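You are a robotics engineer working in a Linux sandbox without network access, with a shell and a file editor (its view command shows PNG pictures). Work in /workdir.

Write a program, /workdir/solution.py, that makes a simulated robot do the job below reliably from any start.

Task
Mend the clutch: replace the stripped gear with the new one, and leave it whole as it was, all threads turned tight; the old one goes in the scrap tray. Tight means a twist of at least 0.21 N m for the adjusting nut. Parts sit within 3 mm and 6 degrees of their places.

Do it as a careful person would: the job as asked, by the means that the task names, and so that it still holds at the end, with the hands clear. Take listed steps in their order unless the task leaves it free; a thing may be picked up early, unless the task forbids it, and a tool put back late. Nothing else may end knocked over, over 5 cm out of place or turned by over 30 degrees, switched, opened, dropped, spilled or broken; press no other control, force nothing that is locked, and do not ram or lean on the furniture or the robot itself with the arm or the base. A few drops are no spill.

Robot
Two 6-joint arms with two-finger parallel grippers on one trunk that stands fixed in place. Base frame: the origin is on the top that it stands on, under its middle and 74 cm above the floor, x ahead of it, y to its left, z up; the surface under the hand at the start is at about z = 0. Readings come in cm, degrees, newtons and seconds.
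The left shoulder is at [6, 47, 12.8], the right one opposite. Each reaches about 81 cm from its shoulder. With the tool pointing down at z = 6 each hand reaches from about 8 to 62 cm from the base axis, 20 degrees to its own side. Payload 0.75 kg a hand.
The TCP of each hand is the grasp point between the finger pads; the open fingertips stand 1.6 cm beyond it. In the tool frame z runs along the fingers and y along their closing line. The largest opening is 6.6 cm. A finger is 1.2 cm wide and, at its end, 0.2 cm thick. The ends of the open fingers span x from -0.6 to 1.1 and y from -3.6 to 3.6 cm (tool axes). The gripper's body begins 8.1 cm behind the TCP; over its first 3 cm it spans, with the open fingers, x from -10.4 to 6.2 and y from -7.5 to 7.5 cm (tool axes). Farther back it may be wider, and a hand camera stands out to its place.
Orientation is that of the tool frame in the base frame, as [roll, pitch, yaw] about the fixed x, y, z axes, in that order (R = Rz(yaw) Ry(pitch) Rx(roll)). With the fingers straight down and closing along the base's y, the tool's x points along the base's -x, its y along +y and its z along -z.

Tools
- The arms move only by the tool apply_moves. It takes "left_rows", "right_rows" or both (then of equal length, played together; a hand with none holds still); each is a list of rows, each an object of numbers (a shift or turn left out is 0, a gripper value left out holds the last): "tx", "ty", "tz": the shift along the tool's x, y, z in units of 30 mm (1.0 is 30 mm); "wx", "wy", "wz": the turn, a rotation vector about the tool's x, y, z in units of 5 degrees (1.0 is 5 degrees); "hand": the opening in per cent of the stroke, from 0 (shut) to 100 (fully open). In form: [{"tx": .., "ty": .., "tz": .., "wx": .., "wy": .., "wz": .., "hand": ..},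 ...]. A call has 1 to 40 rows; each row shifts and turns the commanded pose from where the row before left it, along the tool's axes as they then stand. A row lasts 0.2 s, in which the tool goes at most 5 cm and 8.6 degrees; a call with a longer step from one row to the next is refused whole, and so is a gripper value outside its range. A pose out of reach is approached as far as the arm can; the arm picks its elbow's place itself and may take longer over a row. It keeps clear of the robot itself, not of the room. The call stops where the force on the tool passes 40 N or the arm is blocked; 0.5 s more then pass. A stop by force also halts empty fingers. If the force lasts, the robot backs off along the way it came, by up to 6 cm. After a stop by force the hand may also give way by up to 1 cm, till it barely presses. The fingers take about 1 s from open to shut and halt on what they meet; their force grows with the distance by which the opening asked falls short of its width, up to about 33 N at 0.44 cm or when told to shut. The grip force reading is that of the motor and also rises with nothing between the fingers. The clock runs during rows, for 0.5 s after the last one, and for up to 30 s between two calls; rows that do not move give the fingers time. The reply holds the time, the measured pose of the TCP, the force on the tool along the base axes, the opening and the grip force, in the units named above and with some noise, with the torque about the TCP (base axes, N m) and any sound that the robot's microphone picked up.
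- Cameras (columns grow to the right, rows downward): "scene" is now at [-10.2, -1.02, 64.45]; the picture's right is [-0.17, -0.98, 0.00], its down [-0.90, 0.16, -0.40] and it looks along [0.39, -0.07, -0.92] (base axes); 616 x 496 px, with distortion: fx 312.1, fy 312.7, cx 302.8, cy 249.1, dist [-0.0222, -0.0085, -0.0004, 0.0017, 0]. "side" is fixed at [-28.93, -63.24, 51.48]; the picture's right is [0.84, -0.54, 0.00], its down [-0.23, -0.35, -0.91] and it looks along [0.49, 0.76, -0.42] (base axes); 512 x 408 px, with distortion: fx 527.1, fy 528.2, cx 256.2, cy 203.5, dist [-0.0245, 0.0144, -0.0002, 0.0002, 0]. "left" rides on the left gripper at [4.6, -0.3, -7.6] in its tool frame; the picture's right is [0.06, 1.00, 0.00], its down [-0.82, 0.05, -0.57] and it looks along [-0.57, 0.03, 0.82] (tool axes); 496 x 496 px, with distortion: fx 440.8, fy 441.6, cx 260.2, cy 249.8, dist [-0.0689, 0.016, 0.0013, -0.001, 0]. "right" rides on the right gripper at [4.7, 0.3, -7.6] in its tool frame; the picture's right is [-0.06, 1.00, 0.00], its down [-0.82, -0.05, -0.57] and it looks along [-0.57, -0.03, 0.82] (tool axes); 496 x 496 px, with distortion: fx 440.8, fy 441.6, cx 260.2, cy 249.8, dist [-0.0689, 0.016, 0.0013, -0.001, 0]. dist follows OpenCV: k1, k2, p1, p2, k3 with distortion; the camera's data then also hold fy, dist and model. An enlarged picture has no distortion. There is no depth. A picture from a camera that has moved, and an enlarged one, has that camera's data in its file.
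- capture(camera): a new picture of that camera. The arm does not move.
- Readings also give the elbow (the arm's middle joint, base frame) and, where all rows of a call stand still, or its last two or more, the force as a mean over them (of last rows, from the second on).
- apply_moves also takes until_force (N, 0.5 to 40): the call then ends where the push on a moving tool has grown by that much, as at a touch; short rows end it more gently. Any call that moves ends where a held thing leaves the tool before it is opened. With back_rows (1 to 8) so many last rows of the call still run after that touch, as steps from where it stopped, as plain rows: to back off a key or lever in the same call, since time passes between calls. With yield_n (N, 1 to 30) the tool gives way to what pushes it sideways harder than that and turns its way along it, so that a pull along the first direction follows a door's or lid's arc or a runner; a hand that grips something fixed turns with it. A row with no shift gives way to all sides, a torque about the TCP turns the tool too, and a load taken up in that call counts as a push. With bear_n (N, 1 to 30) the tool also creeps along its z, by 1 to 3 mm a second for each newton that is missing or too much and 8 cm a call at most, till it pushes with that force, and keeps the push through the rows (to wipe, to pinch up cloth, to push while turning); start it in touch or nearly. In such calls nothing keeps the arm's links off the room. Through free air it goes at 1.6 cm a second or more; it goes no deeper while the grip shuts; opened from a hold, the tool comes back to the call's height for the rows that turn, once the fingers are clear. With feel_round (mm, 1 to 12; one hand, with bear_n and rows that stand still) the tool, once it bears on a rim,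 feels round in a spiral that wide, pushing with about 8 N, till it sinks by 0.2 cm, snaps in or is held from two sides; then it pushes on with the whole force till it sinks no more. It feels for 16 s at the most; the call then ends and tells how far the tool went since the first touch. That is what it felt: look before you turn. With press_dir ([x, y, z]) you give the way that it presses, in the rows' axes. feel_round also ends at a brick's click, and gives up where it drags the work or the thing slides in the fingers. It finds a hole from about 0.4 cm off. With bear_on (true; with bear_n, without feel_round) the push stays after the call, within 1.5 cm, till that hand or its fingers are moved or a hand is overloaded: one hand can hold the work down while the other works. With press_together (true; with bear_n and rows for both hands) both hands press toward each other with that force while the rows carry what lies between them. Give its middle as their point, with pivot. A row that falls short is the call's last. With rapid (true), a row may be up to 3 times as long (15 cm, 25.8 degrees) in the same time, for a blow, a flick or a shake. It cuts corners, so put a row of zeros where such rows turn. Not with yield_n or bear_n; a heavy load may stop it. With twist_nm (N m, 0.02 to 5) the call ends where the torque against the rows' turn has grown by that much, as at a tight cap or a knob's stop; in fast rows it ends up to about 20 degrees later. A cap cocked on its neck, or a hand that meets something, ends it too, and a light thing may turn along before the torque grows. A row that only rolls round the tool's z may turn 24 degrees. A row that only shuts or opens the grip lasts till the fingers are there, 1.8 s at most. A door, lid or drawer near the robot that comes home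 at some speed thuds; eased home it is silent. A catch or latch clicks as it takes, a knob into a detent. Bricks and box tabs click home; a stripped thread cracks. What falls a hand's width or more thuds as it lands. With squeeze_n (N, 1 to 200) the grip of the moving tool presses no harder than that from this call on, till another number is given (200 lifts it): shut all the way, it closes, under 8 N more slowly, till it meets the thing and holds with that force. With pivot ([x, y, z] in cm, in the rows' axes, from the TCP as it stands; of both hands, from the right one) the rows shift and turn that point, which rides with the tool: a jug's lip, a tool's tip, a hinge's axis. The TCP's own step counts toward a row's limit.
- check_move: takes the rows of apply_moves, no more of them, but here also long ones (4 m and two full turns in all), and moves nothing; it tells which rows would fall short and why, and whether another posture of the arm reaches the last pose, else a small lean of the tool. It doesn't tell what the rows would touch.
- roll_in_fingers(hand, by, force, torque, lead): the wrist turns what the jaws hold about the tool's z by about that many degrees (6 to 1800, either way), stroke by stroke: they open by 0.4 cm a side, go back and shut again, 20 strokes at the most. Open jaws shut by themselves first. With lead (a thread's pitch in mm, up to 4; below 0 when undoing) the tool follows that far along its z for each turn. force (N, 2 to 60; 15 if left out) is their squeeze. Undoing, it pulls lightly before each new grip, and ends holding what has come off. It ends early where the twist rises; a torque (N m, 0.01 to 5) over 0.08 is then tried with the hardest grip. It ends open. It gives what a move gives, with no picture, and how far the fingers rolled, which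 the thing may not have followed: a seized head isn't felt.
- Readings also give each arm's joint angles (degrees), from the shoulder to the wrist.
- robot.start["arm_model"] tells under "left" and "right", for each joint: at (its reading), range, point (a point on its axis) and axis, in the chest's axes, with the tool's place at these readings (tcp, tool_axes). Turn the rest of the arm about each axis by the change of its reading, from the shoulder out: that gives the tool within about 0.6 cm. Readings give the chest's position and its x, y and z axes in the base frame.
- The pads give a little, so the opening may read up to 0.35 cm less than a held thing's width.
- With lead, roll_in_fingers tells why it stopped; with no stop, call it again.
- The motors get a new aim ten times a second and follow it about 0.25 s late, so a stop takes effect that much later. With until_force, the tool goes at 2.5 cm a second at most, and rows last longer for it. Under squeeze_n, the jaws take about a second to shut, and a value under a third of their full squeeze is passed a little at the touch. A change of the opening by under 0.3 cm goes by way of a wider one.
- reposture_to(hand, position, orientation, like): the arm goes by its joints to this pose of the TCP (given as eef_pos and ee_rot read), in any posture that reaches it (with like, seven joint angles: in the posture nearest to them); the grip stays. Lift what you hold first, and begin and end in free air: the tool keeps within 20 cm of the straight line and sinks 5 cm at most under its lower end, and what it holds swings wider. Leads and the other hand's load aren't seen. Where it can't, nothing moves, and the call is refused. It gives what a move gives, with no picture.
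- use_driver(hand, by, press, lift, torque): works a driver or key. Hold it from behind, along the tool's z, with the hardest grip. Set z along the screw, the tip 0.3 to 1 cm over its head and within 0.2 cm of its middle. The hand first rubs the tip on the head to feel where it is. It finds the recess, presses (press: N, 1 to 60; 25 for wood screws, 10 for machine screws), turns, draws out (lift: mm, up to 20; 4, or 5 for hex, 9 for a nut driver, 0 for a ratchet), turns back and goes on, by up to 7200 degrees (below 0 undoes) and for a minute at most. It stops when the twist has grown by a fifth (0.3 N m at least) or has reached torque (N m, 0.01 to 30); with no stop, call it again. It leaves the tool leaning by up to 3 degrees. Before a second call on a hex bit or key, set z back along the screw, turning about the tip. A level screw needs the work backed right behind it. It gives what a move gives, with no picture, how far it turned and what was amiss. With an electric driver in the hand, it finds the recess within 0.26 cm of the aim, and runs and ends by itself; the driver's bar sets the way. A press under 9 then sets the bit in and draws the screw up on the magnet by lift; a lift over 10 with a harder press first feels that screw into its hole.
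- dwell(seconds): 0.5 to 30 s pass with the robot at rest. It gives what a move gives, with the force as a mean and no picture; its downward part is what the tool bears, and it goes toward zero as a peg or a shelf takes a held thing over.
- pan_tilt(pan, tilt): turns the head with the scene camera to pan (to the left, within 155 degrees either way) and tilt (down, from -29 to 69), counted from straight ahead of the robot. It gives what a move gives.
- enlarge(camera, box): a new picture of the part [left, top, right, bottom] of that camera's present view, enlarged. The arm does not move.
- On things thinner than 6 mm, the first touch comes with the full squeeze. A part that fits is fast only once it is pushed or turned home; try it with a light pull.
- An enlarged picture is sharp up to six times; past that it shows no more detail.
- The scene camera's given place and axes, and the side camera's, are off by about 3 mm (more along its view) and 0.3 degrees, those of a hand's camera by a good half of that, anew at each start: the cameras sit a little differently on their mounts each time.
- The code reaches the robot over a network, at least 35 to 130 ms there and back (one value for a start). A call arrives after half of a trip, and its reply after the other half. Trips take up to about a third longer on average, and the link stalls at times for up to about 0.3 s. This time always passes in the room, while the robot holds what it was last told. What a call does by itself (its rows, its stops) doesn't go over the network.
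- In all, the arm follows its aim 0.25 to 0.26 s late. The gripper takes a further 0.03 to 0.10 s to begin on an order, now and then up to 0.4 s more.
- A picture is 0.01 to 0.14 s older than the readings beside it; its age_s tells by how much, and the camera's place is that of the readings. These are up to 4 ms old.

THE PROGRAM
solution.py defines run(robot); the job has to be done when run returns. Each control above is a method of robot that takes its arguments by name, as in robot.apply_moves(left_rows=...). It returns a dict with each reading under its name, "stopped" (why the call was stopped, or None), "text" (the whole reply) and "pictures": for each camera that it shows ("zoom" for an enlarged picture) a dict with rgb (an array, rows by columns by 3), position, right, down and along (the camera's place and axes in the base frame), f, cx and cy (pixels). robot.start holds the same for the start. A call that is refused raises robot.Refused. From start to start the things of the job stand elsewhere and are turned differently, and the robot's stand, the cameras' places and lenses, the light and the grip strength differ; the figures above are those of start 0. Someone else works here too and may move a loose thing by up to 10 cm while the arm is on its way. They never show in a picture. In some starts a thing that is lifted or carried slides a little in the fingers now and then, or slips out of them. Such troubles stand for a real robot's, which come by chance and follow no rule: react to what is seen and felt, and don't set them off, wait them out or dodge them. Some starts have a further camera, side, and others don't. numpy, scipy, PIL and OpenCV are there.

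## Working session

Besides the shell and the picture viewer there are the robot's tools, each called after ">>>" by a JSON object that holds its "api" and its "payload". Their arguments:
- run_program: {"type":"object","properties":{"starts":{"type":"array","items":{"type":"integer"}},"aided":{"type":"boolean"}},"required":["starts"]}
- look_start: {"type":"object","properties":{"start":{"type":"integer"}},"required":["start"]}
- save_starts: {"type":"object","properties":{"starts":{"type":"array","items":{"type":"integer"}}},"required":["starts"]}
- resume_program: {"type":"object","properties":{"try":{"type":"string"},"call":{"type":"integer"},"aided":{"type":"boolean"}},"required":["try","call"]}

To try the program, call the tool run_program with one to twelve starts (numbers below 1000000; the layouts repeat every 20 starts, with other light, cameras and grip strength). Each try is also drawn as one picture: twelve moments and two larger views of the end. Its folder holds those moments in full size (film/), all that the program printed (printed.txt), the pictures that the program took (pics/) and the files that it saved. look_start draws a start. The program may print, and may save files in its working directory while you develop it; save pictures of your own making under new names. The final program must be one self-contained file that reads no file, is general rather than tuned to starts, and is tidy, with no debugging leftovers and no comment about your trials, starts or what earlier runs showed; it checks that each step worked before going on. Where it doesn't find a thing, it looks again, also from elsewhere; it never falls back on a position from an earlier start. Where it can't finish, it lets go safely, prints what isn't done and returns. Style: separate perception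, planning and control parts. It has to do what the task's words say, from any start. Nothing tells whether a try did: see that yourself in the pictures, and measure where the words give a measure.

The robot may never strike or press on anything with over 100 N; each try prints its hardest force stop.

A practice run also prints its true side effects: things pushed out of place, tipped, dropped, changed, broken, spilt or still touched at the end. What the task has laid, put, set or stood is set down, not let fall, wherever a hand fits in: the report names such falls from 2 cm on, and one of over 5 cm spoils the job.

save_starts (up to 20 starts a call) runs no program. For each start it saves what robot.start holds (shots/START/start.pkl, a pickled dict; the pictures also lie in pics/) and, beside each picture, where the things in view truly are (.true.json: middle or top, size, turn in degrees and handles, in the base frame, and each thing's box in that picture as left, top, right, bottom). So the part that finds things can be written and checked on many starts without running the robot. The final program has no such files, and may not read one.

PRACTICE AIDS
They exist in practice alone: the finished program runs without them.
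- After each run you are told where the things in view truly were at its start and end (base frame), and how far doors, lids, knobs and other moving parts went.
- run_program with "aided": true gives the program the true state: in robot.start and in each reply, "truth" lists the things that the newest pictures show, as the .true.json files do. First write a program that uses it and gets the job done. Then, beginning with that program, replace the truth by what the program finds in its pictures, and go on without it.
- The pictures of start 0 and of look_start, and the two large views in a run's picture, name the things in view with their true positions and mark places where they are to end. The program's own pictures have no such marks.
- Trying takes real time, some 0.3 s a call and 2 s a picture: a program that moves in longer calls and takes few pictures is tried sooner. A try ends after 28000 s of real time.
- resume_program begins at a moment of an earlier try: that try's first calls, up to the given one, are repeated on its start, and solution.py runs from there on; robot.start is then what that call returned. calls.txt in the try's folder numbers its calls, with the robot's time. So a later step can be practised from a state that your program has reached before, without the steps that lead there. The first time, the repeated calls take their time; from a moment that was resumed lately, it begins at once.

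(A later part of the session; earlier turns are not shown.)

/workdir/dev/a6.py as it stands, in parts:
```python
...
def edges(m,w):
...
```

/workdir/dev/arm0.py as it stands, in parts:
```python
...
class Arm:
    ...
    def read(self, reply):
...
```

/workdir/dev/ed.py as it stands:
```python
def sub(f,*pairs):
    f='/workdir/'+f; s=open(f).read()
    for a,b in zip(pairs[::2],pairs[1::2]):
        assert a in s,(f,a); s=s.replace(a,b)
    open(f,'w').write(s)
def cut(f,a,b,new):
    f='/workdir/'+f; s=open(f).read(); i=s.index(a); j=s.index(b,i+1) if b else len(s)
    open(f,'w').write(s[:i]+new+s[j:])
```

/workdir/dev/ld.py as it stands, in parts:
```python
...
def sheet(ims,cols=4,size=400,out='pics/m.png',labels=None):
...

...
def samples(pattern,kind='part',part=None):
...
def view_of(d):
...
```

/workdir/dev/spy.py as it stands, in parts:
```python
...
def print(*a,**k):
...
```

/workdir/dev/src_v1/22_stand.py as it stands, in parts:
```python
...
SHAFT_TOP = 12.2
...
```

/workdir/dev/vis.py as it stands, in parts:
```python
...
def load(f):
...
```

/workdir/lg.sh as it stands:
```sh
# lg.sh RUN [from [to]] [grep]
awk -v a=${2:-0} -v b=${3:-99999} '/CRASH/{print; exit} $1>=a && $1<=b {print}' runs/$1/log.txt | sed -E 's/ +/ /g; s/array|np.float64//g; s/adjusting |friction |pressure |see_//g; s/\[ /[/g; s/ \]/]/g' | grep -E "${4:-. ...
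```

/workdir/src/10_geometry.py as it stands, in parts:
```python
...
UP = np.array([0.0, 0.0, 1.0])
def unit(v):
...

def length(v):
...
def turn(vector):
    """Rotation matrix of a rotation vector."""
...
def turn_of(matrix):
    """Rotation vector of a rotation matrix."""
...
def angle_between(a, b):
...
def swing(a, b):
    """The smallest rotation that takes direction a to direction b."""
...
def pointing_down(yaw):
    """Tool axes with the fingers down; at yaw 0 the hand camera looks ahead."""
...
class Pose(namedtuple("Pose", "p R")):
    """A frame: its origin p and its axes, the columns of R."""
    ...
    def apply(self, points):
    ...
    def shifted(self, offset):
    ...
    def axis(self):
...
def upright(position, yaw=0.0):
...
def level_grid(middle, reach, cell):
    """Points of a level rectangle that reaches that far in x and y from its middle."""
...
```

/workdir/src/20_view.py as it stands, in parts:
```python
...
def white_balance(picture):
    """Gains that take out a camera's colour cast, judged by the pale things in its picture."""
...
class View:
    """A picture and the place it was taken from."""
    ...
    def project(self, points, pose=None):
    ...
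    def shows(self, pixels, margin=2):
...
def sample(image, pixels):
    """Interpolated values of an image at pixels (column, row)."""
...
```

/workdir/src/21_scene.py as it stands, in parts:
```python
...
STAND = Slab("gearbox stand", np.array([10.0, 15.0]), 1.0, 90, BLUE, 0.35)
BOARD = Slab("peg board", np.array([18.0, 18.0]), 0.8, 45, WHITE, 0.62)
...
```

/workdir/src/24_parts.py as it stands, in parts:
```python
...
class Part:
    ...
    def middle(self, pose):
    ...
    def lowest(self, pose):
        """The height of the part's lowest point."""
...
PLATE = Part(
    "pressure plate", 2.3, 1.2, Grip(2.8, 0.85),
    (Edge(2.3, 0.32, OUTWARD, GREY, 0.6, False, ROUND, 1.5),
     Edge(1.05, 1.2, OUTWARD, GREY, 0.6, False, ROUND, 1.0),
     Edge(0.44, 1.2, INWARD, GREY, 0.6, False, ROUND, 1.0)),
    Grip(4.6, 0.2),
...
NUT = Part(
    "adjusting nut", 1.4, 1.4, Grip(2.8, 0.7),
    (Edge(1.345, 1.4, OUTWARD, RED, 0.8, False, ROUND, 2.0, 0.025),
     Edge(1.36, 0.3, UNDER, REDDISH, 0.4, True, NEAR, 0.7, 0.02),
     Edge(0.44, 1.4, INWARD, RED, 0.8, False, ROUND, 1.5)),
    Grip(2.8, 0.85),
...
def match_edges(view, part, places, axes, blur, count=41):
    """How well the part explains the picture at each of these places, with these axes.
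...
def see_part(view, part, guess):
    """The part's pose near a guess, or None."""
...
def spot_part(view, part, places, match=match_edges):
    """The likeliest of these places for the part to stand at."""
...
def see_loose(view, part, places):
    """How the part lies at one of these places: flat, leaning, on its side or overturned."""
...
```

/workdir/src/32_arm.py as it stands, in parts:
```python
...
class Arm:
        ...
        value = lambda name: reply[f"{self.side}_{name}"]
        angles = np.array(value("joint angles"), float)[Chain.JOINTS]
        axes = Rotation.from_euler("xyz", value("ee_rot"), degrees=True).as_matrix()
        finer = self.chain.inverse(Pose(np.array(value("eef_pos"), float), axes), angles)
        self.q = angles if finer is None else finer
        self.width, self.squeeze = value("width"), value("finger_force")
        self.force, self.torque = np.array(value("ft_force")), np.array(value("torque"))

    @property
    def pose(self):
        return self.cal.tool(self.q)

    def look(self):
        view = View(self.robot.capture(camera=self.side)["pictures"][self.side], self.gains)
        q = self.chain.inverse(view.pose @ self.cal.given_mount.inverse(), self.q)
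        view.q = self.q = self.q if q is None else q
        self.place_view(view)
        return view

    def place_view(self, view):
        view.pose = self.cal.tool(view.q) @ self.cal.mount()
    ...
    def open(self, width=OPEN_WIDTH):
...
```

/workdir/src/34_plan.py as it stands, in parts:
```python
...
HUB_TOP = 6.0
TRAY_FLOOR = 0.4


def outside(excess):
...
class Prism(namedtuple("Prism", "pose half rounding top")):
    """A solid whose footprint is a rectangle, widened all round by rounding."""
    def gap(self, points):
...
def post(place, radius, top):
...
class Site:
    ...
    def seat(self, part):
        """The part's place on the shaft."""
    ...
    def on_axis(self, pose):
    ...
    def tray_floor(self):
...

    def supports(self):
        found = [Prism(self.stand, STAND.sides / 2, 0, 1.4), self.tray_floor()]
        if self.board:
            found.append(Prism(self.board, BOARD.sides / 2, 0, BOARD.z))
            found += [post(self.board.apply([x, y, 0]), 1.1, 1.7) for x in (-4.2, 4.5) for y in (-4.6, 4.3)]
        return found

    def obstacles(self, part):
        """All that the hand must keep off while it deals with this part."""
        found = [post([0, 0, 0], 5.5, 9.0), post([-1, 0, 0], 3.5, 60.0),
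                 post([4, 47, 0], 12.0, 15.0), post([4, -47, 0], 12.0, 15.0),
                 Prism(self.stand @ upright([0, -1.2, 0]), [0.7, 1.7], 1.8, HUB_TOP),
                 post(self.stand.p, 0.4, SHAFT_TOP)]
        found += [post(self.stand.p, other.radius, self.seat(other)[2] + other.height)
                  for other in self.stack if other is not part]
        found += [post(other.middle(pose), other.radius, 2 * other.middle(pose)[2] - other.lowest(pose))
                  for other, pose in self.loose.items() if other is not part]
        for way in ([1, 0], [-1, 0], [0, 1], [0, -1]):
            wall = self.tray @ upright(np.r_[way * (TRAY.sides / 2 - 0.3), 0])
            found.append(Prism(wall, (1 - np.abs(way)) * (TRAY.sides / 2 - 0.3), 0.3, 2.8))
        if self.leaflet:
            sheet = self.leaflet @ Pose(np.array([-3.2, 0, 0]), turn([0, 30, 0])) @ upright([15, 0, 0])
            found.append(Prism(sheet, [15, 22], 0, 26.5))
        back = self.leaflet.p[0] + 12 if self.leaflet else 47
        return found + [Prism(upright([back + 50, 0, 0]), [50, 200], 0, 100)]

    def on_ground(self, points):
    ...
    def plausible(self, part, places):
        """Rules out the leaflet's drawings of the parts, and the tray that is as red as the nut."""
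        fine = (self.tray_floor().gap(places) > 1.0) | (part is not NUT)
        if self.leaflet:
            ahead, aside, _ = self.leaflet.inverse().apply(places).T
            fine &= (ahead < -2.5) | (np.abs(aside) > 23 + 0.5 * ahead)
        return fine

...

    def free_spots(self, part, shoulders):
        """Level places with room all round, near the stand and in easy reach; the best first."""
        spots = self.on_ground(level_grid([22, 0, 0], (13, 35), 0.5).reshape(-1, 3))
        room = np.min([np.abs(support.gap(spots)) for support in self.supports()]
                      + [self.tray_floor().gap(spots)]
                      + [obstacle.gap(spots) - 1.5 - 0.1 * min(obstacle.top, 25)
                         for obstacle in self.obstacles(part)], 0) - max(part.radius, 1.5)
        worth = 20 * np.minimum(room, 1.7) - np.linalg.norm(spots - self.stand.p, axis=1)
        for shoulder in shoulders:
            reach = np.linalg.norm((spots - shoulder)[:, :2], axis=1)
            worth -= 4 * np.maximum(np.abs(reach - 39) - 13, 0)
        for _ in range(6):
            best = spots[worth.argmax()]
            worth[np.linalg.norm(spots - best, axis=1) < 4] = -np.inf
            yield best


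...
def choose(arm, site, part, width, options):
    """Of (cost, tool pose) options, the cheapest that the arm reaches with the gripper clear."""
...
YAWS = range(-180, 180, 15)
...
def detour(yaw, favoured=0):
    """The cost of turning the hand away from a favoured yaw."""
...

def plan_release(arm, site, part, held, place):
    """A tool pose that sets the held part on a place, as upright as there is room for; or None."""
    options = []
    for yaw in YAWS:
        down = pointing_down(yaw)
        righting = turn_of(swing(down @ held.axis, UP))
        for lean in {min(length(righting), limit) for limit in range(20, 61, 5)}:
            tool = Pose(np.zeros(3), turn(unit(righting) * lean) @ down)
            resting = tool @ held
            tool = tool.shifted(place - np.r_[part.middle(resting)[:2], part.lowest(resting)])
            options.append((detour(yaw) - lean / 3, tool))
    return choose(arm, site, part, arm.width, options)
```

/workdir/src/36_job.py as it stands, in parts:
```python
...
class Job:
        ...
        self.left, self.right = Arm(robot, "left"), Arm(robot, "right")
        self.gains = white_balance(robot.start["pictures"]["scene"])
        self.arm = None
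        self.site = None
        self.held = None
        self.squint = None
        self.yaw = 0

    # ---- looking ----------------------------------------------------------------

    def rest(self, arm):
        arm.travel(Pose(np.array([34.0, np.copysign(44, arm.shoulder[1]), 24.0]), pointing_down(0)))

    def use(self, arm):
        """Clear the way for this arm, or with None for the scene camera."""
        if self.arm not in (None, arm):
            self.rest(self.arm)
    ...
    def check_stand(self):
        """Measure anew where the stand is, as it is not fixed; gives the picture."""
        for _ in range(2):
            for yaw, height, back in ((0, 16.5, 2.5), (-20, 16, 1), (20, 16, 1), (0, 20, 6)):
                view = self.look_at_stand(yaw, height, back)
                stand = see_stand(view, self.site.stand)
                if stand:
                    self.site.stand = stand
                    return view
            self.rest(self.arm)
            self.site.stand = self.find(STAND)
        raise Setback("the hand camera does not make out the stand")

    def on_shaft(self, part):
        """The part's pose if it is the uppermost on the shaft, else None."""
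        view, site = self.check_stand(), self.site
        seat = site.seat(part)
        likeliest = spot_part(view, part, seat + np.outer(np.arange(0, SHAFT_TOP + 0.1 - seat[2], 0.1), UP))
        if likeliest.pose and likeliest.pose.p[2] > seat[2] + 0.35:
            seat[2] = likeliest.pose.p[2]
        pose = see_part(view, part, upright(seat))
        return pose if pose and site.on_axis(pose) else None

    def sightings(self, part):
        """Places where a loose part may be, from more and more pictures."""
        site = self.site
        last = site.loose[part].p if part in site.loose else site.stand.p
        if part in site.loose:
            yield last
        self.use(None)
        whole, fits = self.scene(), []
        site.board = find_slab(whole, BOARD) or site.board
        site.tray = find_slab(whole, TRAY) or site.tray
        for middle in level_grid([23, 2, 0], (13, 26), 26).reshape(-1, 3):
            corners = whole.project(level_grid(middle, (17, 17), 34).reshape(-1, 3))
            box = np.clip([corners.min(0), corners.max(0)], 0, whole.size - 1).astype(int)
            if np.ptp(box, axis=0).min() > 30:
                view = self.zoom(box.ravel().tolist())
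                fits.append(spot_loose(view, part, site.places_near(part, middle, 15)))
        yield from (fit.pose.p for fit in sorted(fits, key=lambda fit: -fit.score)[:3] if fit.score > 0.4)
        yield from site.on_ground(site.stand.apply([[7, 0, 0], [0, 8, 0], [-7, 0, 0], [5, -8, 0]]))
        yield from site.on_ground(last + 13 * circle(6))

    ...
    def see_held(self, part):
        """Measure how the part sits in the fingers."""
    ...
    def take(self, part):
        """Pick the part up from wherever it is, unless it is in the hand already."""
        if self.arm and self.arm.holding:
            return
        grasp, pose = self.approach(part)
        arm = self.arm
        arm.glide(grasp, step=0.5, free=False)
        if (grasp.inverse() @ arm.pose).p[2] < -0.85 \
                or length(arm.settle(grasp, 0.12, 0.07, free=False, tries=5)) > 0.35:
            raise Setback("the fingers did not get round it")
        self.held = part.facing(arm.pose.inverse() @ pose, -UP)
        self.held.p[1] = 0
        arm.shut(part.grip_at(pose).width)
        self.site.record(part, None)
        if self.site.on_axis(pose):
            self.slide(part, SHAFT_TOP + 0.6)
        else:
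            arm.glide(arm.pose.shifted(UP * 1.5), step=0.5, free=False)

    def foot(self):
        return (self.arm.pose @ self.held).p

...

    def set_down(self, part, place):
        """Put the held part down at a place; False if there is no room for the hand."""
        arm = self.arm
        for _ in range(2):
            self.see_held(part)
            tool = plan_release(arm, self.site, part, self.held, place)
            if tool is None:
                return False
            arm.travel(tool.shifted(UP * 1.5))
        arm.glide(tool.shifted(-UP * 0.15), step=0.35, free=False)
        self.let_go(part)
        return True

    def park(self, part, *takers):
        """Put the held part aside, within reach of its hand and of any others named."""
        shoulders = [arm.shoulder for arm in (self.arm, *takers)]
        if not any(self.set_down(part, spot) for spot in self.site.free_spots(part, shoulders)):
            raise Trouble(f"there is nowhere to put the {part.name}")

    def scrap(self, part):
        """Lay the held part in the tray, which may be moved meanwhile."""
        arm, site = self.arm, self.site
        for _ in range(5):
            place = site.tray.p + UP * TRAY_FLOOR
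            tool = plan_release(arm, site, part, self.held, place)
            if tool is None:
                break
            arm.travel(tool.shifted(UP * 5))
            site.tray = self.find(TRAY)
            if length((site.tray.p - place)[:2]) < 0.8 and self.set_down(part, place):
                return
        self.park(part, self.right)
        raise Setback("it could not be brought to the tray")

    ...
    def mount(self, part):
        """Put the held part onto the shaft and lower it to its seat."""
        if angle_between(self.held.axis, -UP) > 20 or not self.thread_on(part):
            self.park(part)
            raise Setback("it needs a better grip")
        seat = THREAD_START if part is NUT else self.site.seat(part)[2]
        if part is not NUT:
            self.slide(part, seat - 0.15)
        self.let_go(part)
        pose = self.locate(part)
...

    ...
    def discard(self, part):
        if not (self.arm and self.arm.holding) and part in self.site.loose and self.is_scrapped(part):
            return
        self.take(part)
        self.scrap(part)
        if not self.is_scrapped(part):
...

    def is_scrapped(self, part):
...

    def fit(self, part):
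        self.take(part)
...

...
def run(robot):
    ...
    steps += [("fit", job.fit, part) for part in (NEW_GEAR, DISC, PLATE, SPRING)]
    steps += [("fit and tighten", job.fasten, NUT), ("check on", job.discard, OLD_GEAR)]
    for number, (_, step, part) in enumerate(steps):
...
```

>>> {"api": "run_program", "payload": {"starts": [12,19,20,21,22], "aided": true}}

```text
start 12: the program ran to its end; ended at 2136 s after 1108 calls; force stops 0; side effects: none; picture: runs/022_start12/film.png
truly, at the start (base frame, cm): new gear middle [31.3, 11.2, 1.5], turned 36.0 degrees; friction disc middle [24.5, 7.0, 7.6], turned -90.0 degrees; pressure plate middle [24.5, 7.0, 8.5], turned -90.0 degrees; clutch spring middle [24.5, 7.0, 10.1], turned -90.0 degrees; adjusting nut middle [24.5, 7.0, 11.8], turned -90.0 degrees; stripped gear middle [24.5, 7.0, 6.7], turned -90.0 degrees; scrap tray top [25.5, -18.3, 0.4], turned -97.0 degrees; peg board middle [28.4, 27.0, 1.1], turned -91.0 degrees; scrap tray middle [25.5, -18.3, 1.4], turned -97.0 degrees; gearbox stand middle [24.5, 7.0, 6.1], turned -90.0 degrees; clutch leaflet middle [49.4, 5.2, 13.3], turned -91.0 degrees
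truly, at the end (base frame, cm): new gear middle [24.5, 6.9, 6.7], turned -25.0 degrees; friction disc middle [24.5, 7.0, 7.6], turned 45.0 degrees; pressure plate middle [24.5, 7.0, 8.5], turned -90.0 degrees; clutch spring middle [24.4, 6.9, 10.1], turned 21.0 degrees; adjusting nut middle [24.5, 7.0, 11.8], turned -171.0 degrees; stripped gear middle [25.7, -18.3, 1.1], turned -122.0 degrees; scrap tray top [25.5, -18.3, 0.4], turned -97.0 degrees; peg board middle [28.4, 27.0, 1.1], turned -91.0 degrees; scrap tray middle [25.5, -18.3, 1.4], turned -97.0 degrees; gearbox stand middle [24.5, 7.0, 6.1], turned -90.0 degrees
friction disc: it slipped out of the fingers
friction disc: the fingers did not get round it
friction disc: it slipped out of the fingers
friction disc: the fingers did not get round it
friction disc: the fingers did not get round it
friction disc: the fingers did not get round it
spring: it slipped out of the fingers
spring: it needs a better grip
adjusting nut: it slipped out of the fingers
adjusting nut: it is no longer where it was
adjusting nut: it needs a better grip
adjusting nut: it needs a better grip
adjusting nut: it needs a better grip
adjusting nut: it needs a better grip
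adjusting nut: it needs a better grip
adjusting nut: it needs a better grip
adjusting nut: it is no longer where it was
The clutch is mended, its nut is tight and the stripped gear is in the tray.

start 19: the program ran to its end; ended at 1325 s after 732 calls; force stops 0; side effects: none; picture: runs/022_start19/film.png
truly, at the start (base frame, cm): new gear middle [11.4, 13.0, 2.1], turned 0.0 degrees; friction disc middle [14.5, 7.0, 7.6], turned -90.0 degrees; pressure plate middle [14.5, 7.0, 8.5], turned -90.0 degrees; clutch spring middle [14.5, 7.0, 10.1], turned -90.0 degrees; adjusting nut middle [14.5, 7.0, 11.8], turned -90.0 degrees; stripped gear middle [14.5, 7.0, 6.7], turned -90.0 degrees; scrap tray top [17.4, -16.6, 0.4], turned -95.0 degrees; peg board middle [14.6, 27.9, 1.1], turned -85.0 degrees; clutch leaflet middle [41.8, 6.7, 13.3], turned -90.0 degrees; gearbox stand middle [14.5, 7.0, 6.1], turned -90.0 degrees
truly, at the end (base frame, cm): new gear middle [14.4, 7.3, 6.7], turned -55.0 degrees; friction disc middle [14.4, 7.3, 7.6], turned -92.0 degrees; pressure plate middle [14.4, 7.4, 8.5], turned -92.0 degrees; clutch spring middle [14.4, 7.3, 10.1], turned -67.0 degrees; adjusting nut middle [14.4, 7.4, 11.8], turned 49.0 degrees; stripped gear middle [17.6, -16.5, 1.1], turned -74.0 degrees; scrap tray top [17.4, -16.6, 0.4], turned -95.0 degrees; peg board middle [14.6, 27.9, 1.1], turned -85.0 degrees; scrap tray middle [17.4, -16.6, 1.4], turned -95.0 degrees; clutch leaflet middle [41.8, 6.7, 13.3], turned -90.0 degrees
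spring: it slipped out of the fingers
spring: it slipped out of the fingers
new gear: it slipped out of the fingers
new gear: it slipped out of the fingers
The clutch is mended, its nut is tight and the stripped gear is in the tray.

start 20: the program ran to its end; ended at 897 s after 471 calls; force stops 0; side effects: slp worn was dropped, not set down; picture: runs/022_start20/film.png
truly, at the start (base frame, cm): new gear middle [23.1, 5.1, 0.7], turned -68.0 degrees; friction disc middle [14.5, 7.0, 7.6], turned -90.0 degrees; pressure plate middle [14.5, 7.0, 8.5], turned -90.0 degrees; clutch spring middle [14.5, 7.0, 10.1], turned -90.0 degrees; adjusting nut middle [14.5, 7.0, 11.8], turned -90.0 degrees; stripped gear middle [14.5, 7.0, 6.7], turned -90.0 degrees; scrap tray top [18.7, -18.3, 0.4], turned -112.0 degrees; clutch leaflet middle [40.0, 8.9, 13.3], turned -89.0 degrees; peg board middle [18.8, 29.9, 1.1], turned -93.0 degrees; scrap tray middle [18.7, -18.3, 1.4], turned -112.0 degrees; gearbox stand middle [14.5, 7.0, 6.1], turned -90.0 degrees
truly, at the end (base frame, cm): new gear middle [14.5, 7.0, 6.7], turned -69.0 degrees; friction disc middle [14.5, 6.9, 7.7], turned -90.0 degrees; pressure plate middle [14.5, 6.9, 8.5], turned -97.0 degrees; clutch spring middle [6.2, 7.6, 0.7], turned -123.0 degrees; adjusting nut middle [14.7, -4.1, 0.7], turned -139.0 degrees; stripped gear middle [19.0, -18.6, 1.1], turned -91.0 degrees; scrap tray top [18.7, -18.3, 0.4], turned -112.0 degrees; peg board middle [18.8, 29.9, 1.1], turned -93.0 degrees; scrap tray middle [18.7, -18.3, 1.4], turned -112.0 degrees; clutch leaflet middle [40.0, 8.9, 13.3], turned -89.0 degrees
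stripped gear: it slipped out of the fingers
spring: it slipped out of the fingers
spring: neither hand can get at it
spring: neither hand can get at it
spring: neither hand can get at it
spring: neither hand can get at it
spring: neither hand can get at it
spring: neither hand can get at it
spring: neither hand can get at it
spring: neither hand can get at it
spring: neither hand can get at it
spring: neither hand can get at it
spring: neither hand can get at it
Stopped: too many setbacks with the spring. Not done: fit the spring, fit and tighten the adjusting nut, check on the stripped gear.

start 21: the program ran to its end; ended at 778 s after 392 calls; force stops 0; side effects: none; picture: runs/022_start21/film.png
truly, at the start (base frame, cm): new gear middle [24.0, 22.2, 2.4], turned -90.0 degrees; friction disc middle [19.5, -3.0, 7.6], turned -90.0 degrees; pressure plate middle [19.5, -3.0, 8.5], turned -90.0 degrees; clutch spring middle [19.5, -3.0, 10.1], turned -90.0 degrees; adjusting nut middle [19.5, -3.0, 11.8], turned -90.0 degrees; stripped gear middle [19.5, -3.0, 6.7], turned -90.0 degrees; scrap tray top [15.7, -25.7, 0.4], turned -71.0 degrees; clutch leaflet middle [47.3, -4.4, 13.3], turned -90.0 degrees; scrap tray middle [15.7, -25.7, 1.4], turned -71.0 degrees; peg board middle [19.5, 18.0, 1.1], turned -90.0 degrees; gearbox stand middle [19.5, -3.0, 6.1], turned -90.0 degrees
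truly, at the end (base frame, cm): new gear middle [24.4, 21.9, 2.4], turned -88.0 degrees; friction disc middle [19.5, -3.0, 7.7], turned -90.0 degrees; pressure plate middle [19.4, -3.2, 12.2], turned -86.0 degrees; clutch spring middle [27.9, 0.4, 1.0], turned -105.0 degrees; adjusting nut middle [11.5, -1.5, 0.7], turned 36.0 degrees; stripped gear middle [19.5, -3.0, 6.7], turned -90.0 degrees; scrap tray top [15.7, -25.7, 0.4], turned -71.0 degrees; scrap tray middle [15.7, -25.7, 1.4], turned -71.0 degrees; peg board middle [20.1, 17.6, 1.1], turned -88.0 degrees; clutch leaflet middle [47.3, -4.4, 13.3], turned -90.0 degrees
pressure plate: it slipped out of the fingers
pressure plate: it is no longer where it was
pressure plate: it is no longer where it was
pressure plate: the fingers closed to 0.0 cm
pressure plate: the fingers closed to 0.0 cm
pressure plate: the fingers closed to 0.0 cm
pressure plate: the fingers closed to 0.0 cm
pressure plate: the fingers closed to 1.93 cm
pressure plate: the fingers closed to 0.0 cm
pressure plate: the fingers closed to 0.0 cm
pressure plate: the fingers closed to 1.93 cm
pressure plate: the fingers closed to 0.0 cm
Stopped: too many setbacks with the pressure plate. Not done: take off the pressure plate, take off the friction disc, scrap the stripped gear, fit the new gear, fit the friction disc, fit the pressure plate, fit the spring, fit and tighten the adjusting nut, check on the stripped gear.

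start 22: the program ran to its end; ended at 1706 s after 776 calls; force stops 0; side effects: none; picture: runs/022_start22/film.png
truly, at the start (base frame, cm): new gear middle [18.4, 13.0, 2.1], turned -120.0 degrees; friction disc middle [14.5, 7.0, 7.6], turned -90.0 degrees; pressure plate middle [14.5, 7.0, 8.5], turned -90.0 degrees; clutch spring middle [14.5, 7.0, 10.1], turned -90.0 degrees; adjusting nut middle [14.5, 7.0, 11.8], turned -90.0 degrees; stripped gear middle [14.5, 7.0, 6.7], turned -90.0 degrees; scrap tray top [14.1, -14.8, 0.4], turned -120.0 degrees; clutch leaflet middle [39.4, -1.3, 13.3], turned -86.0 degrees; gearbox stand middle [14.5, 7.0, 6.1], turned -90.0 degrees; scrap tray middle [14.1, -14.8, 1.4], turned -120.0 degrees; peg board middle [14.9, 29.9, 1.1], turned -87.0 degrees
truly, at the end (base frame, cm): new gear middle [14.5, 7.0, 6.7], turned -135.0 degrees; friction disc middle [43.3, 34.5, 0.3], turned -33.0 degrees; pressure plate middle [27.7, 28.7, 0.6], turned -90.0 degrees; clutch spring middle [8.5, 17.2, 1.0], turned -90.0 degrees; adjusting nut middle [18.1, -3.4, 0.7], turned -110.0 degrees; stripped gear middle [14.1, -14.1, 1.1], turned -90.0 degrees; scrap tray top [14.1, -14.8, 0.4], turned -120.0 degrees; peg board middle [14.9, 29.9, 1.1], turned -87.0 degrees; scrap tray middle [14.1, -14.8, 1.4], turned -120.0 degrees
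friction disc: it is no longer where it was
friction disc: it is not to be found
friction disc: it is not to be found
friction disc: it is not to be found
friction disc: it is not to be found
friction disc: it is not to be found
friction disc: it is not to be found
friction disc: it is not to be found
friction disc: it is not to be found
friction disc: it is not to be found
friction disc: it is not to be found
friction disc: it is not to be found
Stopped: too many setbacks with the friction disc. Not done: fit the friction disc, fit the pressure plate, fit the spring, fit and tighten the adjusting nut, check on the stripped gear.
```

```bash
cd /workdir
sh lg.sh 022_start22 0 9999 'disc' | awk '$1>360' | head -24 | cut -c1-140; echo; sh lg.sh 022_start12 0 9999 'INJECT|PRINT disc|(approach|loose) disc|settle' | head -22 | cut -c1-150
```

```text
 363 715 spot disc 0.18 [42.25 30.49 -0.] [43.3, 34.5, 0.3]
 363 715 loose disc None TRUE [43.3, 34.5, 0.3] tilt 0
 366 721 spot disc 0.18 [8.75 -16.85 0.4] [43.3, 34.5, 0.3]
 367 721 spot disc 0.20 [13.43 -8.75 0.4] [43.3, 34.5, 0.3]
 368 721 spot disc 0.03 [14.92 40.06 0.] [43.3, 34.5, 0.3]
 369 721 spot disc 0.06 [25.09 -13.27 -0.] [43.3, 34.5, 0.3]
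 370 721 spot disc 0.15 [21.61 -8.67 0.] [43.3, 34.5, 0.3]
 371 721 spot disc 1.89 [43.52 34.53 0.] [43.3, 34.5, 0.3]
 374 734 spot disc 0.05 [16.81 0.75 1.4] [43.3, 34.5, 0.3]
 374 734 loose disc None TRUE [43.3, 34.5, 0.3] tilt 0
 377 743 spot disc 0.06 [19.04 14.58 -0.] [43.3, 34.5, 0.3]
 377 743 loose disc None TRUE [43.3, 34.5, 0.3] tilt 0
 380 750 spot disc 0.08 [15.51 -0.63 1.4] [43.3, 34.5, 0.3]
 380 750 loose disc None TRUE [43.3, 34.5, 0.3] tilt 0
 383 758 spot disc 0.06 [18.06 -7.94 -0.] [43.3, 34.5, 0.3]
 383 758 loose disc None TRUE [43.3, 34.5, 0.3] tilt 0
 387 770 spot disc 0.04 [36.43 49.66 -0.] [43.3, 34.5, 0.3]
 387 770 loose disc None TRUE [43.3, 34.5, 0.3] tilt 0
 390 778 spot disc 0.05 [25.76 40.55 0.] [43.3, 34.5, 0.3]
 390 778 loose disc None TRUE [43.3, 34.5, 0.3] tilt 0
 393 786 spot disc 0.04 [31.19 23.81 0.] [43.3, 34.5, 0.3]
 393 786 loose disc None TRUE [43.3, 34.5, 0.3] tilt 0
 396 792 spot disc 0.07 [40.91 27. -0.] [43.3, 34.5, 0.3]
 396 792 loose disc None TRUE [43.3, 34.5, 0.3] tilt 0

 68 150 settle 5 [-0.05 0.01 0.15]
 225 432 see approach disc [24.24 6.99 7.42] lean [0.01 0.01] moved [-0.05 0.02 0.01] ERR [-0.26 -0.01 -0.03] tilt 0
 246 466 loose disc [9.19 7.95 0.01] axis [-0. -0. 1.] ERR [-0.21 0.35 -0.04] tilt 0
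 295 575 settle 5 [-0.09 0. -0.22]
 311 603 settle 8 [0.03 0.02 -0.]
 323 628 loose disc [9.19 7.93 0.01] axis [-0. 0. 1.] ERR [-0.21 0.33 -0.04] tilt 0
 326 634 see approach disc [9.19 7.92 0.03] lean [-0.05 -0.01] moved [-0. -0. 0.02] ERR [-0.21 0.32 -0.02] tilt 0
 337 652 INJECT [24.4 6.92 16.27]
 339 656 PRINT disc: it slipped out of the fingers
 357 688 loose disc [10.51 -3.32 0.] axis [0. -0. 1.] ERR [-0.59 0.28 -0.05] tilt 180
 361 701 see approach disc [10.65 -3.47 0.01] lean [-0.01 -0.02] moved [0.15 -0.15 0.01] ERR [-0.45 0.13 -0.04] tilt 180
 372 718 settle 5 [-0.07 0.31 -0.37]
 372 718 PRINT disc: the fingers did not get round it
 379 732 loose disc [10.55 -3.46 0.] axis [0. 0. 1.] ERR [-0.55 0.14 -0.05] tilt 180
 382 741 see approach disc [10.69 -3.48 0.01] lean [0. -0.] moved [0.14 -0.02 0.01] ERR [-0.41 0.12 -0.04] tilt 180
 391 756 settle 5 [0.01 0.15 -0.15]
 398 769 INJECT [23.84 7.14 16.54]
 400 773 PRINT disc: it slipped out of the fingers
 417 802 loose disc None TRUE [17.3, 6.0, 1.1] tilt 156
 421 817 loose disc None TRUE [17.3, 6.0, 1.1] tilt 156
 425 829 loose disc None TRUE [17.3, 6.0, 1.1] tilt 156
 428 838 loose disc [16.76 6.2 1.26] axis [0.28 -0.33 0.9] ERR [-0.47 0.12 0.38] tilt 156
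```

```bash
cd /workdir && cat > dev/f6.py <<'E'
exec(open('dev/ld.py').read())
ims=[];L=[]
for s in (0,2,7,12,16,1,5,9):
    st=pickle.load(open(f'shots/{s}/start.pkl','rb')); p=st['pictures']['scene']; v=View(p,white_balance(p))
    T=json.load(open(f'shots/{s}/pics/000_scene.true.json')); T=T if isinstance(T,list) else T['things']; c=np.array([t for t in T if 'nut' in t['name']][0]['centre'])*[1,1,0]
    g=level_grid(c,(60,70),.4)[::-1,::-1]; im=sample(v.rgb,v.project(g))*v.shows(v.project(g))[...,None]
    for x in (30,35,40): im[int((60-x)/.4),::4]=(255,0,0)
    ims.append(im);L.append('%d %s'%(s,c))
sheet(ims,4,350,labels=L)
E
python3 dev/f6.py
```

```text
(no output)
```

View /workdir/pics/m.png

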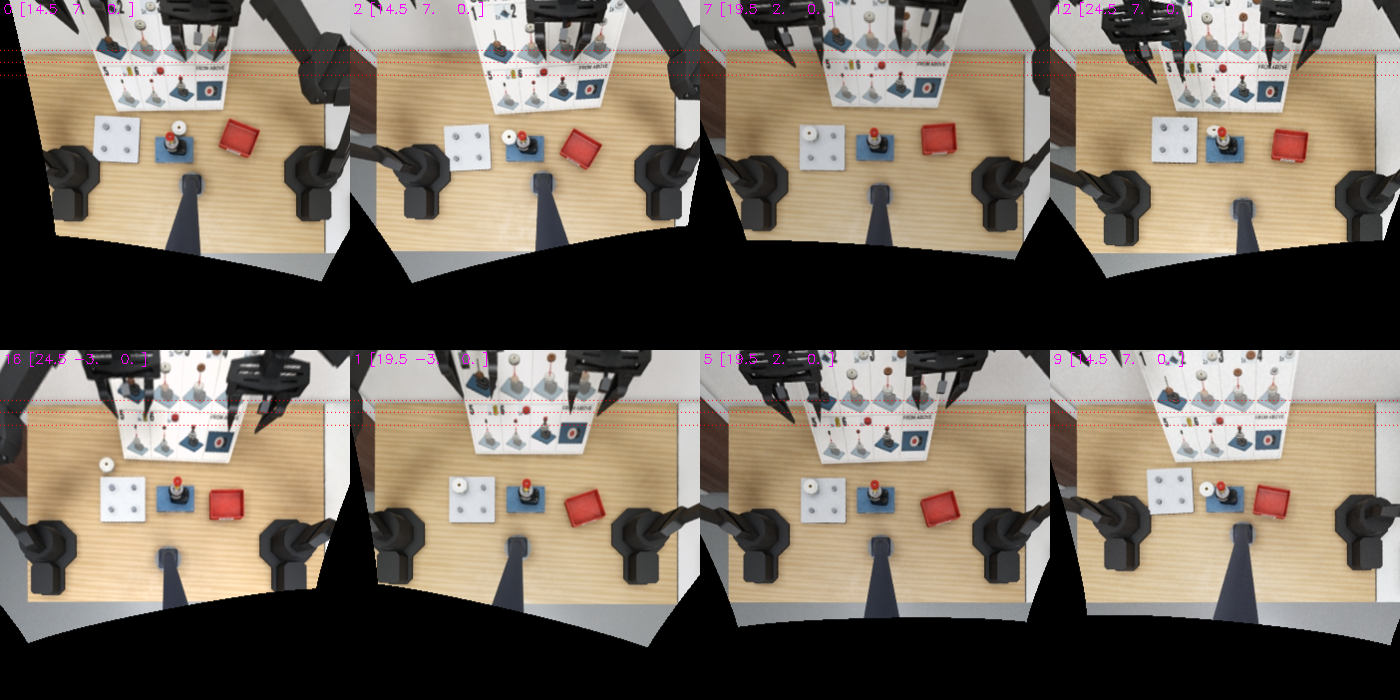

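```bash
cd /workdir && python3 - <<'E'
exec(open('dev/ed.py').read())
sub('src/34_plan.py','''        back = self.leaflet.p[0] + 12 if self.leaflet else 47
        return found + [Prism(upright([back + 50, 0, 0]), [50, 200], 0, 100)]
''','''        return found
''','''                 Prism(self.stand @ upright([0, -1.2, 0])''','''                 Prism(upright([self.stand.p[0] + ROOM_BEHIND + 50, 0, 0]), [50, 200], 0, 100),
                 Prism(self.stand @ upright([0, -1.2, 0])''','TRAY_FLOOR = 0.4\n','TRAY_FLOOR = 0.4\nROOM_BEHIND = 37.0\n')
E
sh lg.sh 022_start21 230 290 'INJECT|plate' | cut -c1-140 | head -22; echo; sh lg.sh 022_start12 428 1000 'INJECT|PRINT (disc|nut)|(approach|loose|held) nut|approach disc' | head -44 | cut -c1-140
```

```text
 232 439 spot plate 1.16 [18.05 10.75 0.8] [19.4, -3.2, 12.2]
 232 439 loose plate [18.11 10.76 0.8] axis [0. -0. 1.] ERR [-1.29 13.96 -10.8] tilt 24
 235 450 see approach plate None TRUE [19.4, -3.2, 12.2] tilt 24
 235 450 PRINT plate: it is no longer where it was
 239 456 TAKE plate
 242 463 spot plate 1.20 [15.33 13.3 1.7] [19.4, -3.2, 12.2]
 242 463 loose plate [15.66 12.32 1.7] axis [-0.27 0.72 0.64] ERR [-3.91 15.94 -10.11] tilt 24
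 245 473 see approach plate [15.48 12.4 0.66] lean [-9.23 18.14] moved [-0.17 0.08 -1.04] ERR [-4.01 15.79 -10.98] tilt 24
 245 473 PRINT plate: it is no longer where it was
 249 480 TAKE plate
 252 488 spot plate 1.32 [15.11 12.53 1.7] [19.4, -3.2, 12.2]
 252 488 loose plate [15.11 12.54 1.7] axis [-0. 0. 1.] ERR [-4.29 15.74 -9.9] tilt 24
 255 494 see approach plate [14.97 12.54 1.69] lean [-0. 0.] moved [-0.13 0.01 -0.01] ERR [-4.43 15.74 -9.91] tilt 24
 259 501 PRINT plate: the fingers closed to 0.0 cm
 263 508 TAKE plate
 267 518 spot plate 1.30 [15.79 13.31 1.7] [19.4, -3.2, 12.2]
 267 518 loose plate [15.79 13.31 1.7] axis [0. 0. 1.] ERR [-3.61 16.51 -9.9] tilt 24
 270 524 see approach plate [15.83 13.27 1.69] lean [0.01 0.03] moved [0.04 -0.04 -0.] ERR [-3.57 16.47 -9.91] tilt 24
 278 537 PRINT plate: the fingers closed to 0.0 cm
 282 544 TAKE plate
 286 556 spot plate 1.31 [15.52 12.24 1.7] [19.4, -3.2, 12.2]
 286 556 loose plate [15.51 12.25 1.7] axis [0. -0. 1.] ERR [-3.89 15.45 -9.9] tilt 24

 431 846 see approach disc [16.96 6.21 0.97] lean [13.52 -18.79] moved [0.2 0.01 -0.28] ERR [-0.29 0.13 0.1] tilt 156
 440 862 PRINT disc: the fingers did not get round it
 450 884 see approach disc [16.94 6.22 0.98] lean [13.07 -19.69] moved [-0.09 0.12 0.32] ERR [-0.3 0.13 0.11] tilt 156
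 459 899 PRINT disc: the fingers did not get round it
 491 978 see approach disc [16.94 6.21 1.02] lean [13.03 -19.58] moved [0.15 0.01 -0.16] ERR [-0.3 0.12 0.15] tilt 156
 501 994 PRINT disc: the fingers did not get round it
 511 1016 see approach disc [16.96 6.27 0.95] lean [13.32 -18.33] moved [0.02 0.05 0.02] ERR [-0.28 0.19 0.08] tilt 156
 580 1143 INJECT [13.52 -0.51 15.48]
 653 1295 loose nut [15.85 8.5 0.] axis [0. -0. 1.] ERR [-0.15 0.2 0.] tilt 0
 656 1300 see approach nut [15.85 8.52 0.01] lean [0.01 0.01] moved [0. 0.02 0.] ERR [-0.15 0.22 0.01] tilt 0
 664 1315 INJECT [21.07 7.11 16.47]
 666 1319 PRINT nut: it slipped out of the fingers
 675 1332 loose nut [16.71 7.28 1.4] axis [1. 0.06 -0.] ERR [1.21 0.12 0.7] tilt 180
 678 1338 see approach nut None TRUE [16.2, 7.2, 0.7] tilt 180
 678 1338 PRINT nut: it is no longer where it was
 685 1351 loose nut [16.01 7.35 1.4] axis [-0. -0. -1.] ERR [-0.19 0.15 0.] tilt 180
 688 1360 see approach nut [15.95 7.44 1.41] lean [0. -0.01] moved [-0.06 0.09 0.01] ERR [-0.25 0.24 0.01] tilt 180
 700 1378 see held nut [15.92 7.27 3.07] lean [0.14 -0.85] moved [-0.07 0.08 -0.01] ERR [-0.28 0.26 -0.03] tilt 179
 704 1390 see held nut [16.59 9.69 2.68] lean [0.81 -56.08] moved [0.02 0. -0.05] ERR [-0.3 0.31 -0.07] tilt 101
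 710 1401 PRINT nut: it needs a better grip
 717 1413 loose nut [16.37 9.52 1.4] axis [0.03 -1. 0.] ERR [-0.21 0.32 -0.] tilt 90
 720 1423 see approach nut [16.38 9.53 1.4] lean [0.26 -57.3] moved [0.01 0.01 -0.] ERR [-0.22 0.33 -0.] tilt 90
 736 1446 see held nut [16.55 9.73 2.69] lean [2.54 -57.24] moved [0.15 0.09 0.] ERR [-0.12 0.33 -0.01] tilt 90
 742 1463 see held nut [16.12 9.3 2.36] lean [29.17 -47.9] moved [0. -0.18 -0.22] ERR [-0.32 0.22 0.1] tilt 80
 749 1487 PRINT nut: it needs a better grip
 757 1506 loose nut [16.4 8.34 1.4] axis [0.03 -1. 0.] ERR [-0.38 0.04 -0.] tilt 90
 761 1521 see approach nut [16.43 8.59 1.4] lean [2.16 -57.25] moved [0.03 0.25 -0.] ERR [-0.34 0.29 -0.] tilt 90
 775 1543 see held nut [16.8 8.56 2.94] lean [2.67 -57.23] moved [0.01 -0.03 -0.] ERR [-0.37 0.26 -0.06] tilt 90
 778 1546 see held nut [15.98 9.23 2.87] lean [0.33 -57.29] moved [0. 0. -0.] ERR [-0.31 0.33 -0.03] tilt 90
 784 1556 PRINT nut: it needs a better grip
 791 1569 loose nut [16.06 8.8 1.4] axis [-0.02 -1. 0.] ERR [-0.25 0.3 0.] tilt 90
 794 1579 see approach nut [16.04 8.91 1.4] lean [0.15 -57.3] moved [-0.02 0.11 -0.] ERR [-0.26 0.41 0.] tilt 90
 805 1596 see held nut [16.19 8.59 2.93] lean [0.72 -57.29] moved [0. -0.15 -0.] ERR [-0.3 0.29 -0.07] tilt 90
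 808 1599 see held nut [16.04 9.3 2.83] lean [0.71 -57.29] moved [0. -0. -0.] ERR [-0.25 0.3 -0.07] tilt 90
 814 1609 PRINT nut: it needs a better grip
 821 1624 loose nut [16.01 9. 1.4] axis [-0.01 -1. 0.] ERR [-0.2 0.2 -0.] tilt 90
 824 1634 see approach nut [15.94 9.2 1.4] lean [-0.67 -57.29] moved [-0.07 0.2 -0.] ERR [-0.27 0.4 -0.] tilt 90
 833 1647 see held nut [16.04 9. 3.05] lean [0.88 -57.29] moved [-0.04 -0.01 -0.] ERR [-0.25 0.2 0.06] tilt 90
 836 1657 see held nut [16.24 9.24 2.89] lean [49.37 -23.98] moved [0.01 0.01 -0.04] ERR [-0.16 0.25 0.09] tilt 74
 842 1668 PRINT nut: it needs a better grip
 850 1685 loose nut [16.7 9.51 1.4] axis [0.85 -0.53 0.] ERR [-0.31 0.14 0.] tilt 90
 853 1693 see approach nut [16.73 9.52 1.4] lean [48.49 -30.51] moved [0.03 0.01 0.] ERR [-0.28 0.15 0.] tilt 90
 865 1711 see held nut [16.79 9.95 2.72] lean [48.48 -30.54] moved [0.04 -0.01 0.] ERR [-0.32 0.18 -0.08] tilt 90
 869 1727 see held nut [16. 9.67 2.44] lean [-0.46 -50.14] moved [0. 0.01 0.03] ERR [-0.3 0.36 -0.12] tilt 61
```

```bash
cd /workdir && export OMP_NUM_THREADS=1 OPENBLAS_NUM_THREADS=1 && sh lg.sh 022_start20 380 440 'loose spring|check|PRINT spring' | cut -c1-150 | uniq -f2 | head -8; cat > dev/f7.py <<'E'
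exec(open('dev/ld.py').read())
import dataclasses
def sc(v,p,k=None):
    part=PLATE if k is None else dataclasses.replace(PLATE,edges=PLATE.edges[k:k+1],overturned_edges=PLATE.overturned_edges[k:k+1])
    return match_edges(v,part,p.p[None],p.axis[None],1.0,97)[0]
T=[];F=[]
for kind in ('loose','part'):
  for d in samples('0[12]*',kind,'plate'):
    if d.get('got') and d['truth'] and 'png' in d:
        v=view_of(d); p=Pose(*d['got']); ok=length(PLATE.middle(p)-d['truth']['centre'])<1.5
        (T if ok else F).append([sc(v,p,k) for k in (None,0,1,2)]+[d['truth']['tilt'],p.p[2]])
T=np.array(T);F=np.array(F); print(len(T),np.percentile(T,[0,2,10,50],axis=0)); print(T[np.argsort(T[:,0])[:8]]); print(len(F),np.percentile(F,[50,90,100],axis=0))
E
python3 dev/f7.py
```

```text
 385 736 loose spring None TRUE [6.2, 7.6, 0.7] tilt 90
 396 756 loose spring [5.51 8.33 0.75] axis [0.83 -0.55 0.] ERR [0.14 0.18 0.05] tilt 90
 396 756 PRINT spring: neither hand can get at it
 403 768 loose spring [5.57 8.34 0.75] axis [0.84 -0.55 -0.] ERR [0.21 0.2 0.05] tilt 90
 403 768 PRINT spring: neither hand can get at it
 410 779 loose spring [5.55 8.34 0.75] axis [0.84 -0.54 0.] ERR [0.19 0.19 0.05] tilt 90
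 410 779 PRINT spring: neither hand can get at it
 417 790 loose spring [5.56 8.31 0.75] axis [0.84 -0.54 0.] ERR [0.2 0.17 0.05] tilt 90
257 [[ 1.16  1.01  0.6   1.32  0.   -0.03]
 [ 1.27  1.08  0.71  1.42  0.   -0.01]
 [ 1.45  1.39  1.21  1.67  0.   -0.  ]
 [ 1.69  1.65  1.46  1.9   0.    7.9 ]]
[[ 1.16  1.02  1.1   1.42  0.   12.87]
 [ 1.19  1.07  1.19  1.37  0.   14.56]
 [ 1.21  1.07  1.22  1.39  0.   13.38]
 [ 1.22  1.01  1.23  1.53  0.    1.45]
 [ 1.26  1.12  1.18  1.54  0.   -0.03]
 [ 1.27  1.07  1.17  1.66  0.   -0.02]
 [ 1.27  1.16  1.17  1.53  0.   -0.02]
 [ 1.27  1.49  0.85  1.34 19.    1.02]]
21 [[ 1.27  1.02  1.55  1.4  24.    1.7 ]
 [ 1.35  1.06  1.77  1.73 24.    1.7 ]
 [ 1.48  1.33  1.93  1.75 24.    1.7 ]]
```

```bash
cd /workdir && python3 - <<'E'
exec(open('dev/ed.py').read())
cut('src/34_plan.py','    def supports(self):','    def obstacles(','''    def pegs(self):
        return [post(self.board.apply([x, y, 0]), 1.1, 1.7)
                for x in (-4.2, 4.5) for y in (-4.6, 4.3) if self.board]

    def supports(self):
        found = [Prism(self.stand, STAND.sides / 2, 0, 1.4), self.tray_floor()] + self.pegs()
        return found + [Prism(self.board, BOARD.sides / 2, 0, BOARD.z)] * bool(self.board)

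''')
sub('src/34_plan.py','''        """Rules out the leaflet's drawings of the parts, and the tray that is as red as the nut."""
        fine = (self.tray_floor().gap(places) > 1.0) | (part is not NUT)
''','''        """Rules out what only looks like the part: the red tray, a steel peg or a drawing."""
        lookalikes = {NUT: [self.tray_floor()], PLATE: self.pegs()}.get(part, [])
        fine = places[..., 2] > -0.1
        for thing in lookalikes:
            fine &= thing.gap(places) > 0.9
''')
cut('src/34_plan.py','def plan_release(',None,'''def plan_release(arm, site, part, held, place, most_lean=25):
    """A tool pose that sets the held part on a place, as upright as the lean allows; or None."""
    options = []
    for yaw in YAWS:
        down = pointing_down(yaw)
        righting = turn_of(swing(down @ held.axis, UP))
        tool = Pose(np.zeros(3), turn(unit(righting) * min(length(righting), most_lean)) @ down)
        resting = tool @ held
        offset = place - np.r_[part.middle(resting)[:2], part.lowest(resting)]
        options.append((detour(yaw), tool.shifted(offset)))
    return choose(arm, site, part, arm.width, options)


''')
sub('src/34_plan.py','def free_spots(self, part, shoulders):','def free_spots(self, part, shoulders, wanted):','np.minimum(room, 1.7)','np.minimum(room, wanted)','with room all round,','with the wanted room round them,')
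sub('src/36_job.py','def set_down(self, part, place):','def set_down(self, part, place, most_lean=25):','''            tool = plan_release(arm, self.site, part, self.held, place)
''','''            tool = plan_release(arm, self.site, part, self.held, place, most_lean)
''','''        for _ in range(2):
            self.see_held(part)
            tool =''','''        for last_look in (False, True):
            if last_look:
                self.see_held(part)
            tool =''',
'''        if not any(self.set_down(part, spot) for spot in self.site.free_spots(part, shoulders)):
''','''        self.see_held(part)
        spots = list(self.site.free_spots(part, shoulders, 5.0 if self.is_askew() else 1.7))
        if not any(self.set_down(part, spot, lean) for lean in (60, 50, 40, 20, 0) for spot in spots):
''','''    def foot(self):''','''    def is_askew(self):
        return angle_between(self.held.axis, -UP) > 22

    def foot(self):''','if angle_between(self.held.axis, -UP) > 20 or not','if self.is_askew() or not',
'''        for _ in range(5):
            place = site.tray.p''','''        self.see_held(part)
        for _ in range(5):
            place = site.tray.p''','''            if tool is None:
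                break''','''            if tool is None or self.is_askew():
                break''',
'''        if not (self.arm and self.arm.holding) and part in self.site.loose and self.is_scrapped(part):
            return
''','','''    def fit(self, part):''','''    def review(self, part):
        if self.holding or not self.is_scrapped(part):
            self.discard(part)

    def fit(self, part):''','("check on", job.discard,','("check on", job.review,','if self.arm and self.arm.holding:','if self.holding:',
'''    # ---- looking ---''','''    @property
    def holding(self):
        return self.arm is not None and self.arm.holding

    # ---- looking ---''')
cut('src/36_job.py','        likeliest = spot_part(','    def sightings','''        places = seat + np.outer(np.arange(0, SHAFT_TOP + 0.1 - seat[2], 0.1), UP)
        likeliest = spot_part(view, part, places).pose
        if likeliest and likeliest.p[2] > seat[2] + 0.35:
            seat[2] = likeliest.p[2]
        pose = see_part(view, part, upright(seat)) or see_loose(view, part, places)
        return pose if pose and site.on_axis(pose) else None

''')
E
export OMP_NUM_THREADS=1 OPENBLAS_NUM_THREADS=1; cat > dev/f8.py <<'E'
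exec(open('dev/ld.py').read())
for d in samples('022_start21','part','plate'):
    if d['who']=='on_shaft':
        v=view_of(d); s=d['guess'][0]*[1,1,0]+UP*7.9; pl=s+np.outer(np.arange(0,4.4,.1),UP); p=see_loose(v,PLATE,pl); print(d['n'],d['truth']['centre'],d['got'] and d['got'][0],spot_part(v,PLATE,pl).score,p and (p.p,p.axis))
S=[match_edges(view_of(d),PLATE,d['got'][0][None],d['got'][1][None,:,2],1.0,97)[0] for d in samples('0*','loose','plate') if d['got'] and d['truth'] and length(d['got'][0]-d['truth']['centre'])<2]
print(np.sort(S))
E
python3 dev/f8.py; sh mk.sh
```

```text
209 [19.5, -3.0, 8.5] [19.82 -3.53  7.9 ] 1.8381083762192687 (array([19.78, -3.54,  8.  ]), array([-0., -0.,  1.]))
[1.38 1.4  1.44 1.45 1.51 1.54 1.56 1.58 1.59 1.71 1.74 1.79 1.81 1.87 1.89 1.92 1.94 1.94 1.94 1.96 1.96 1.97 1.98 1.98 1.99 1.99 2.   2.01 2.01]
```

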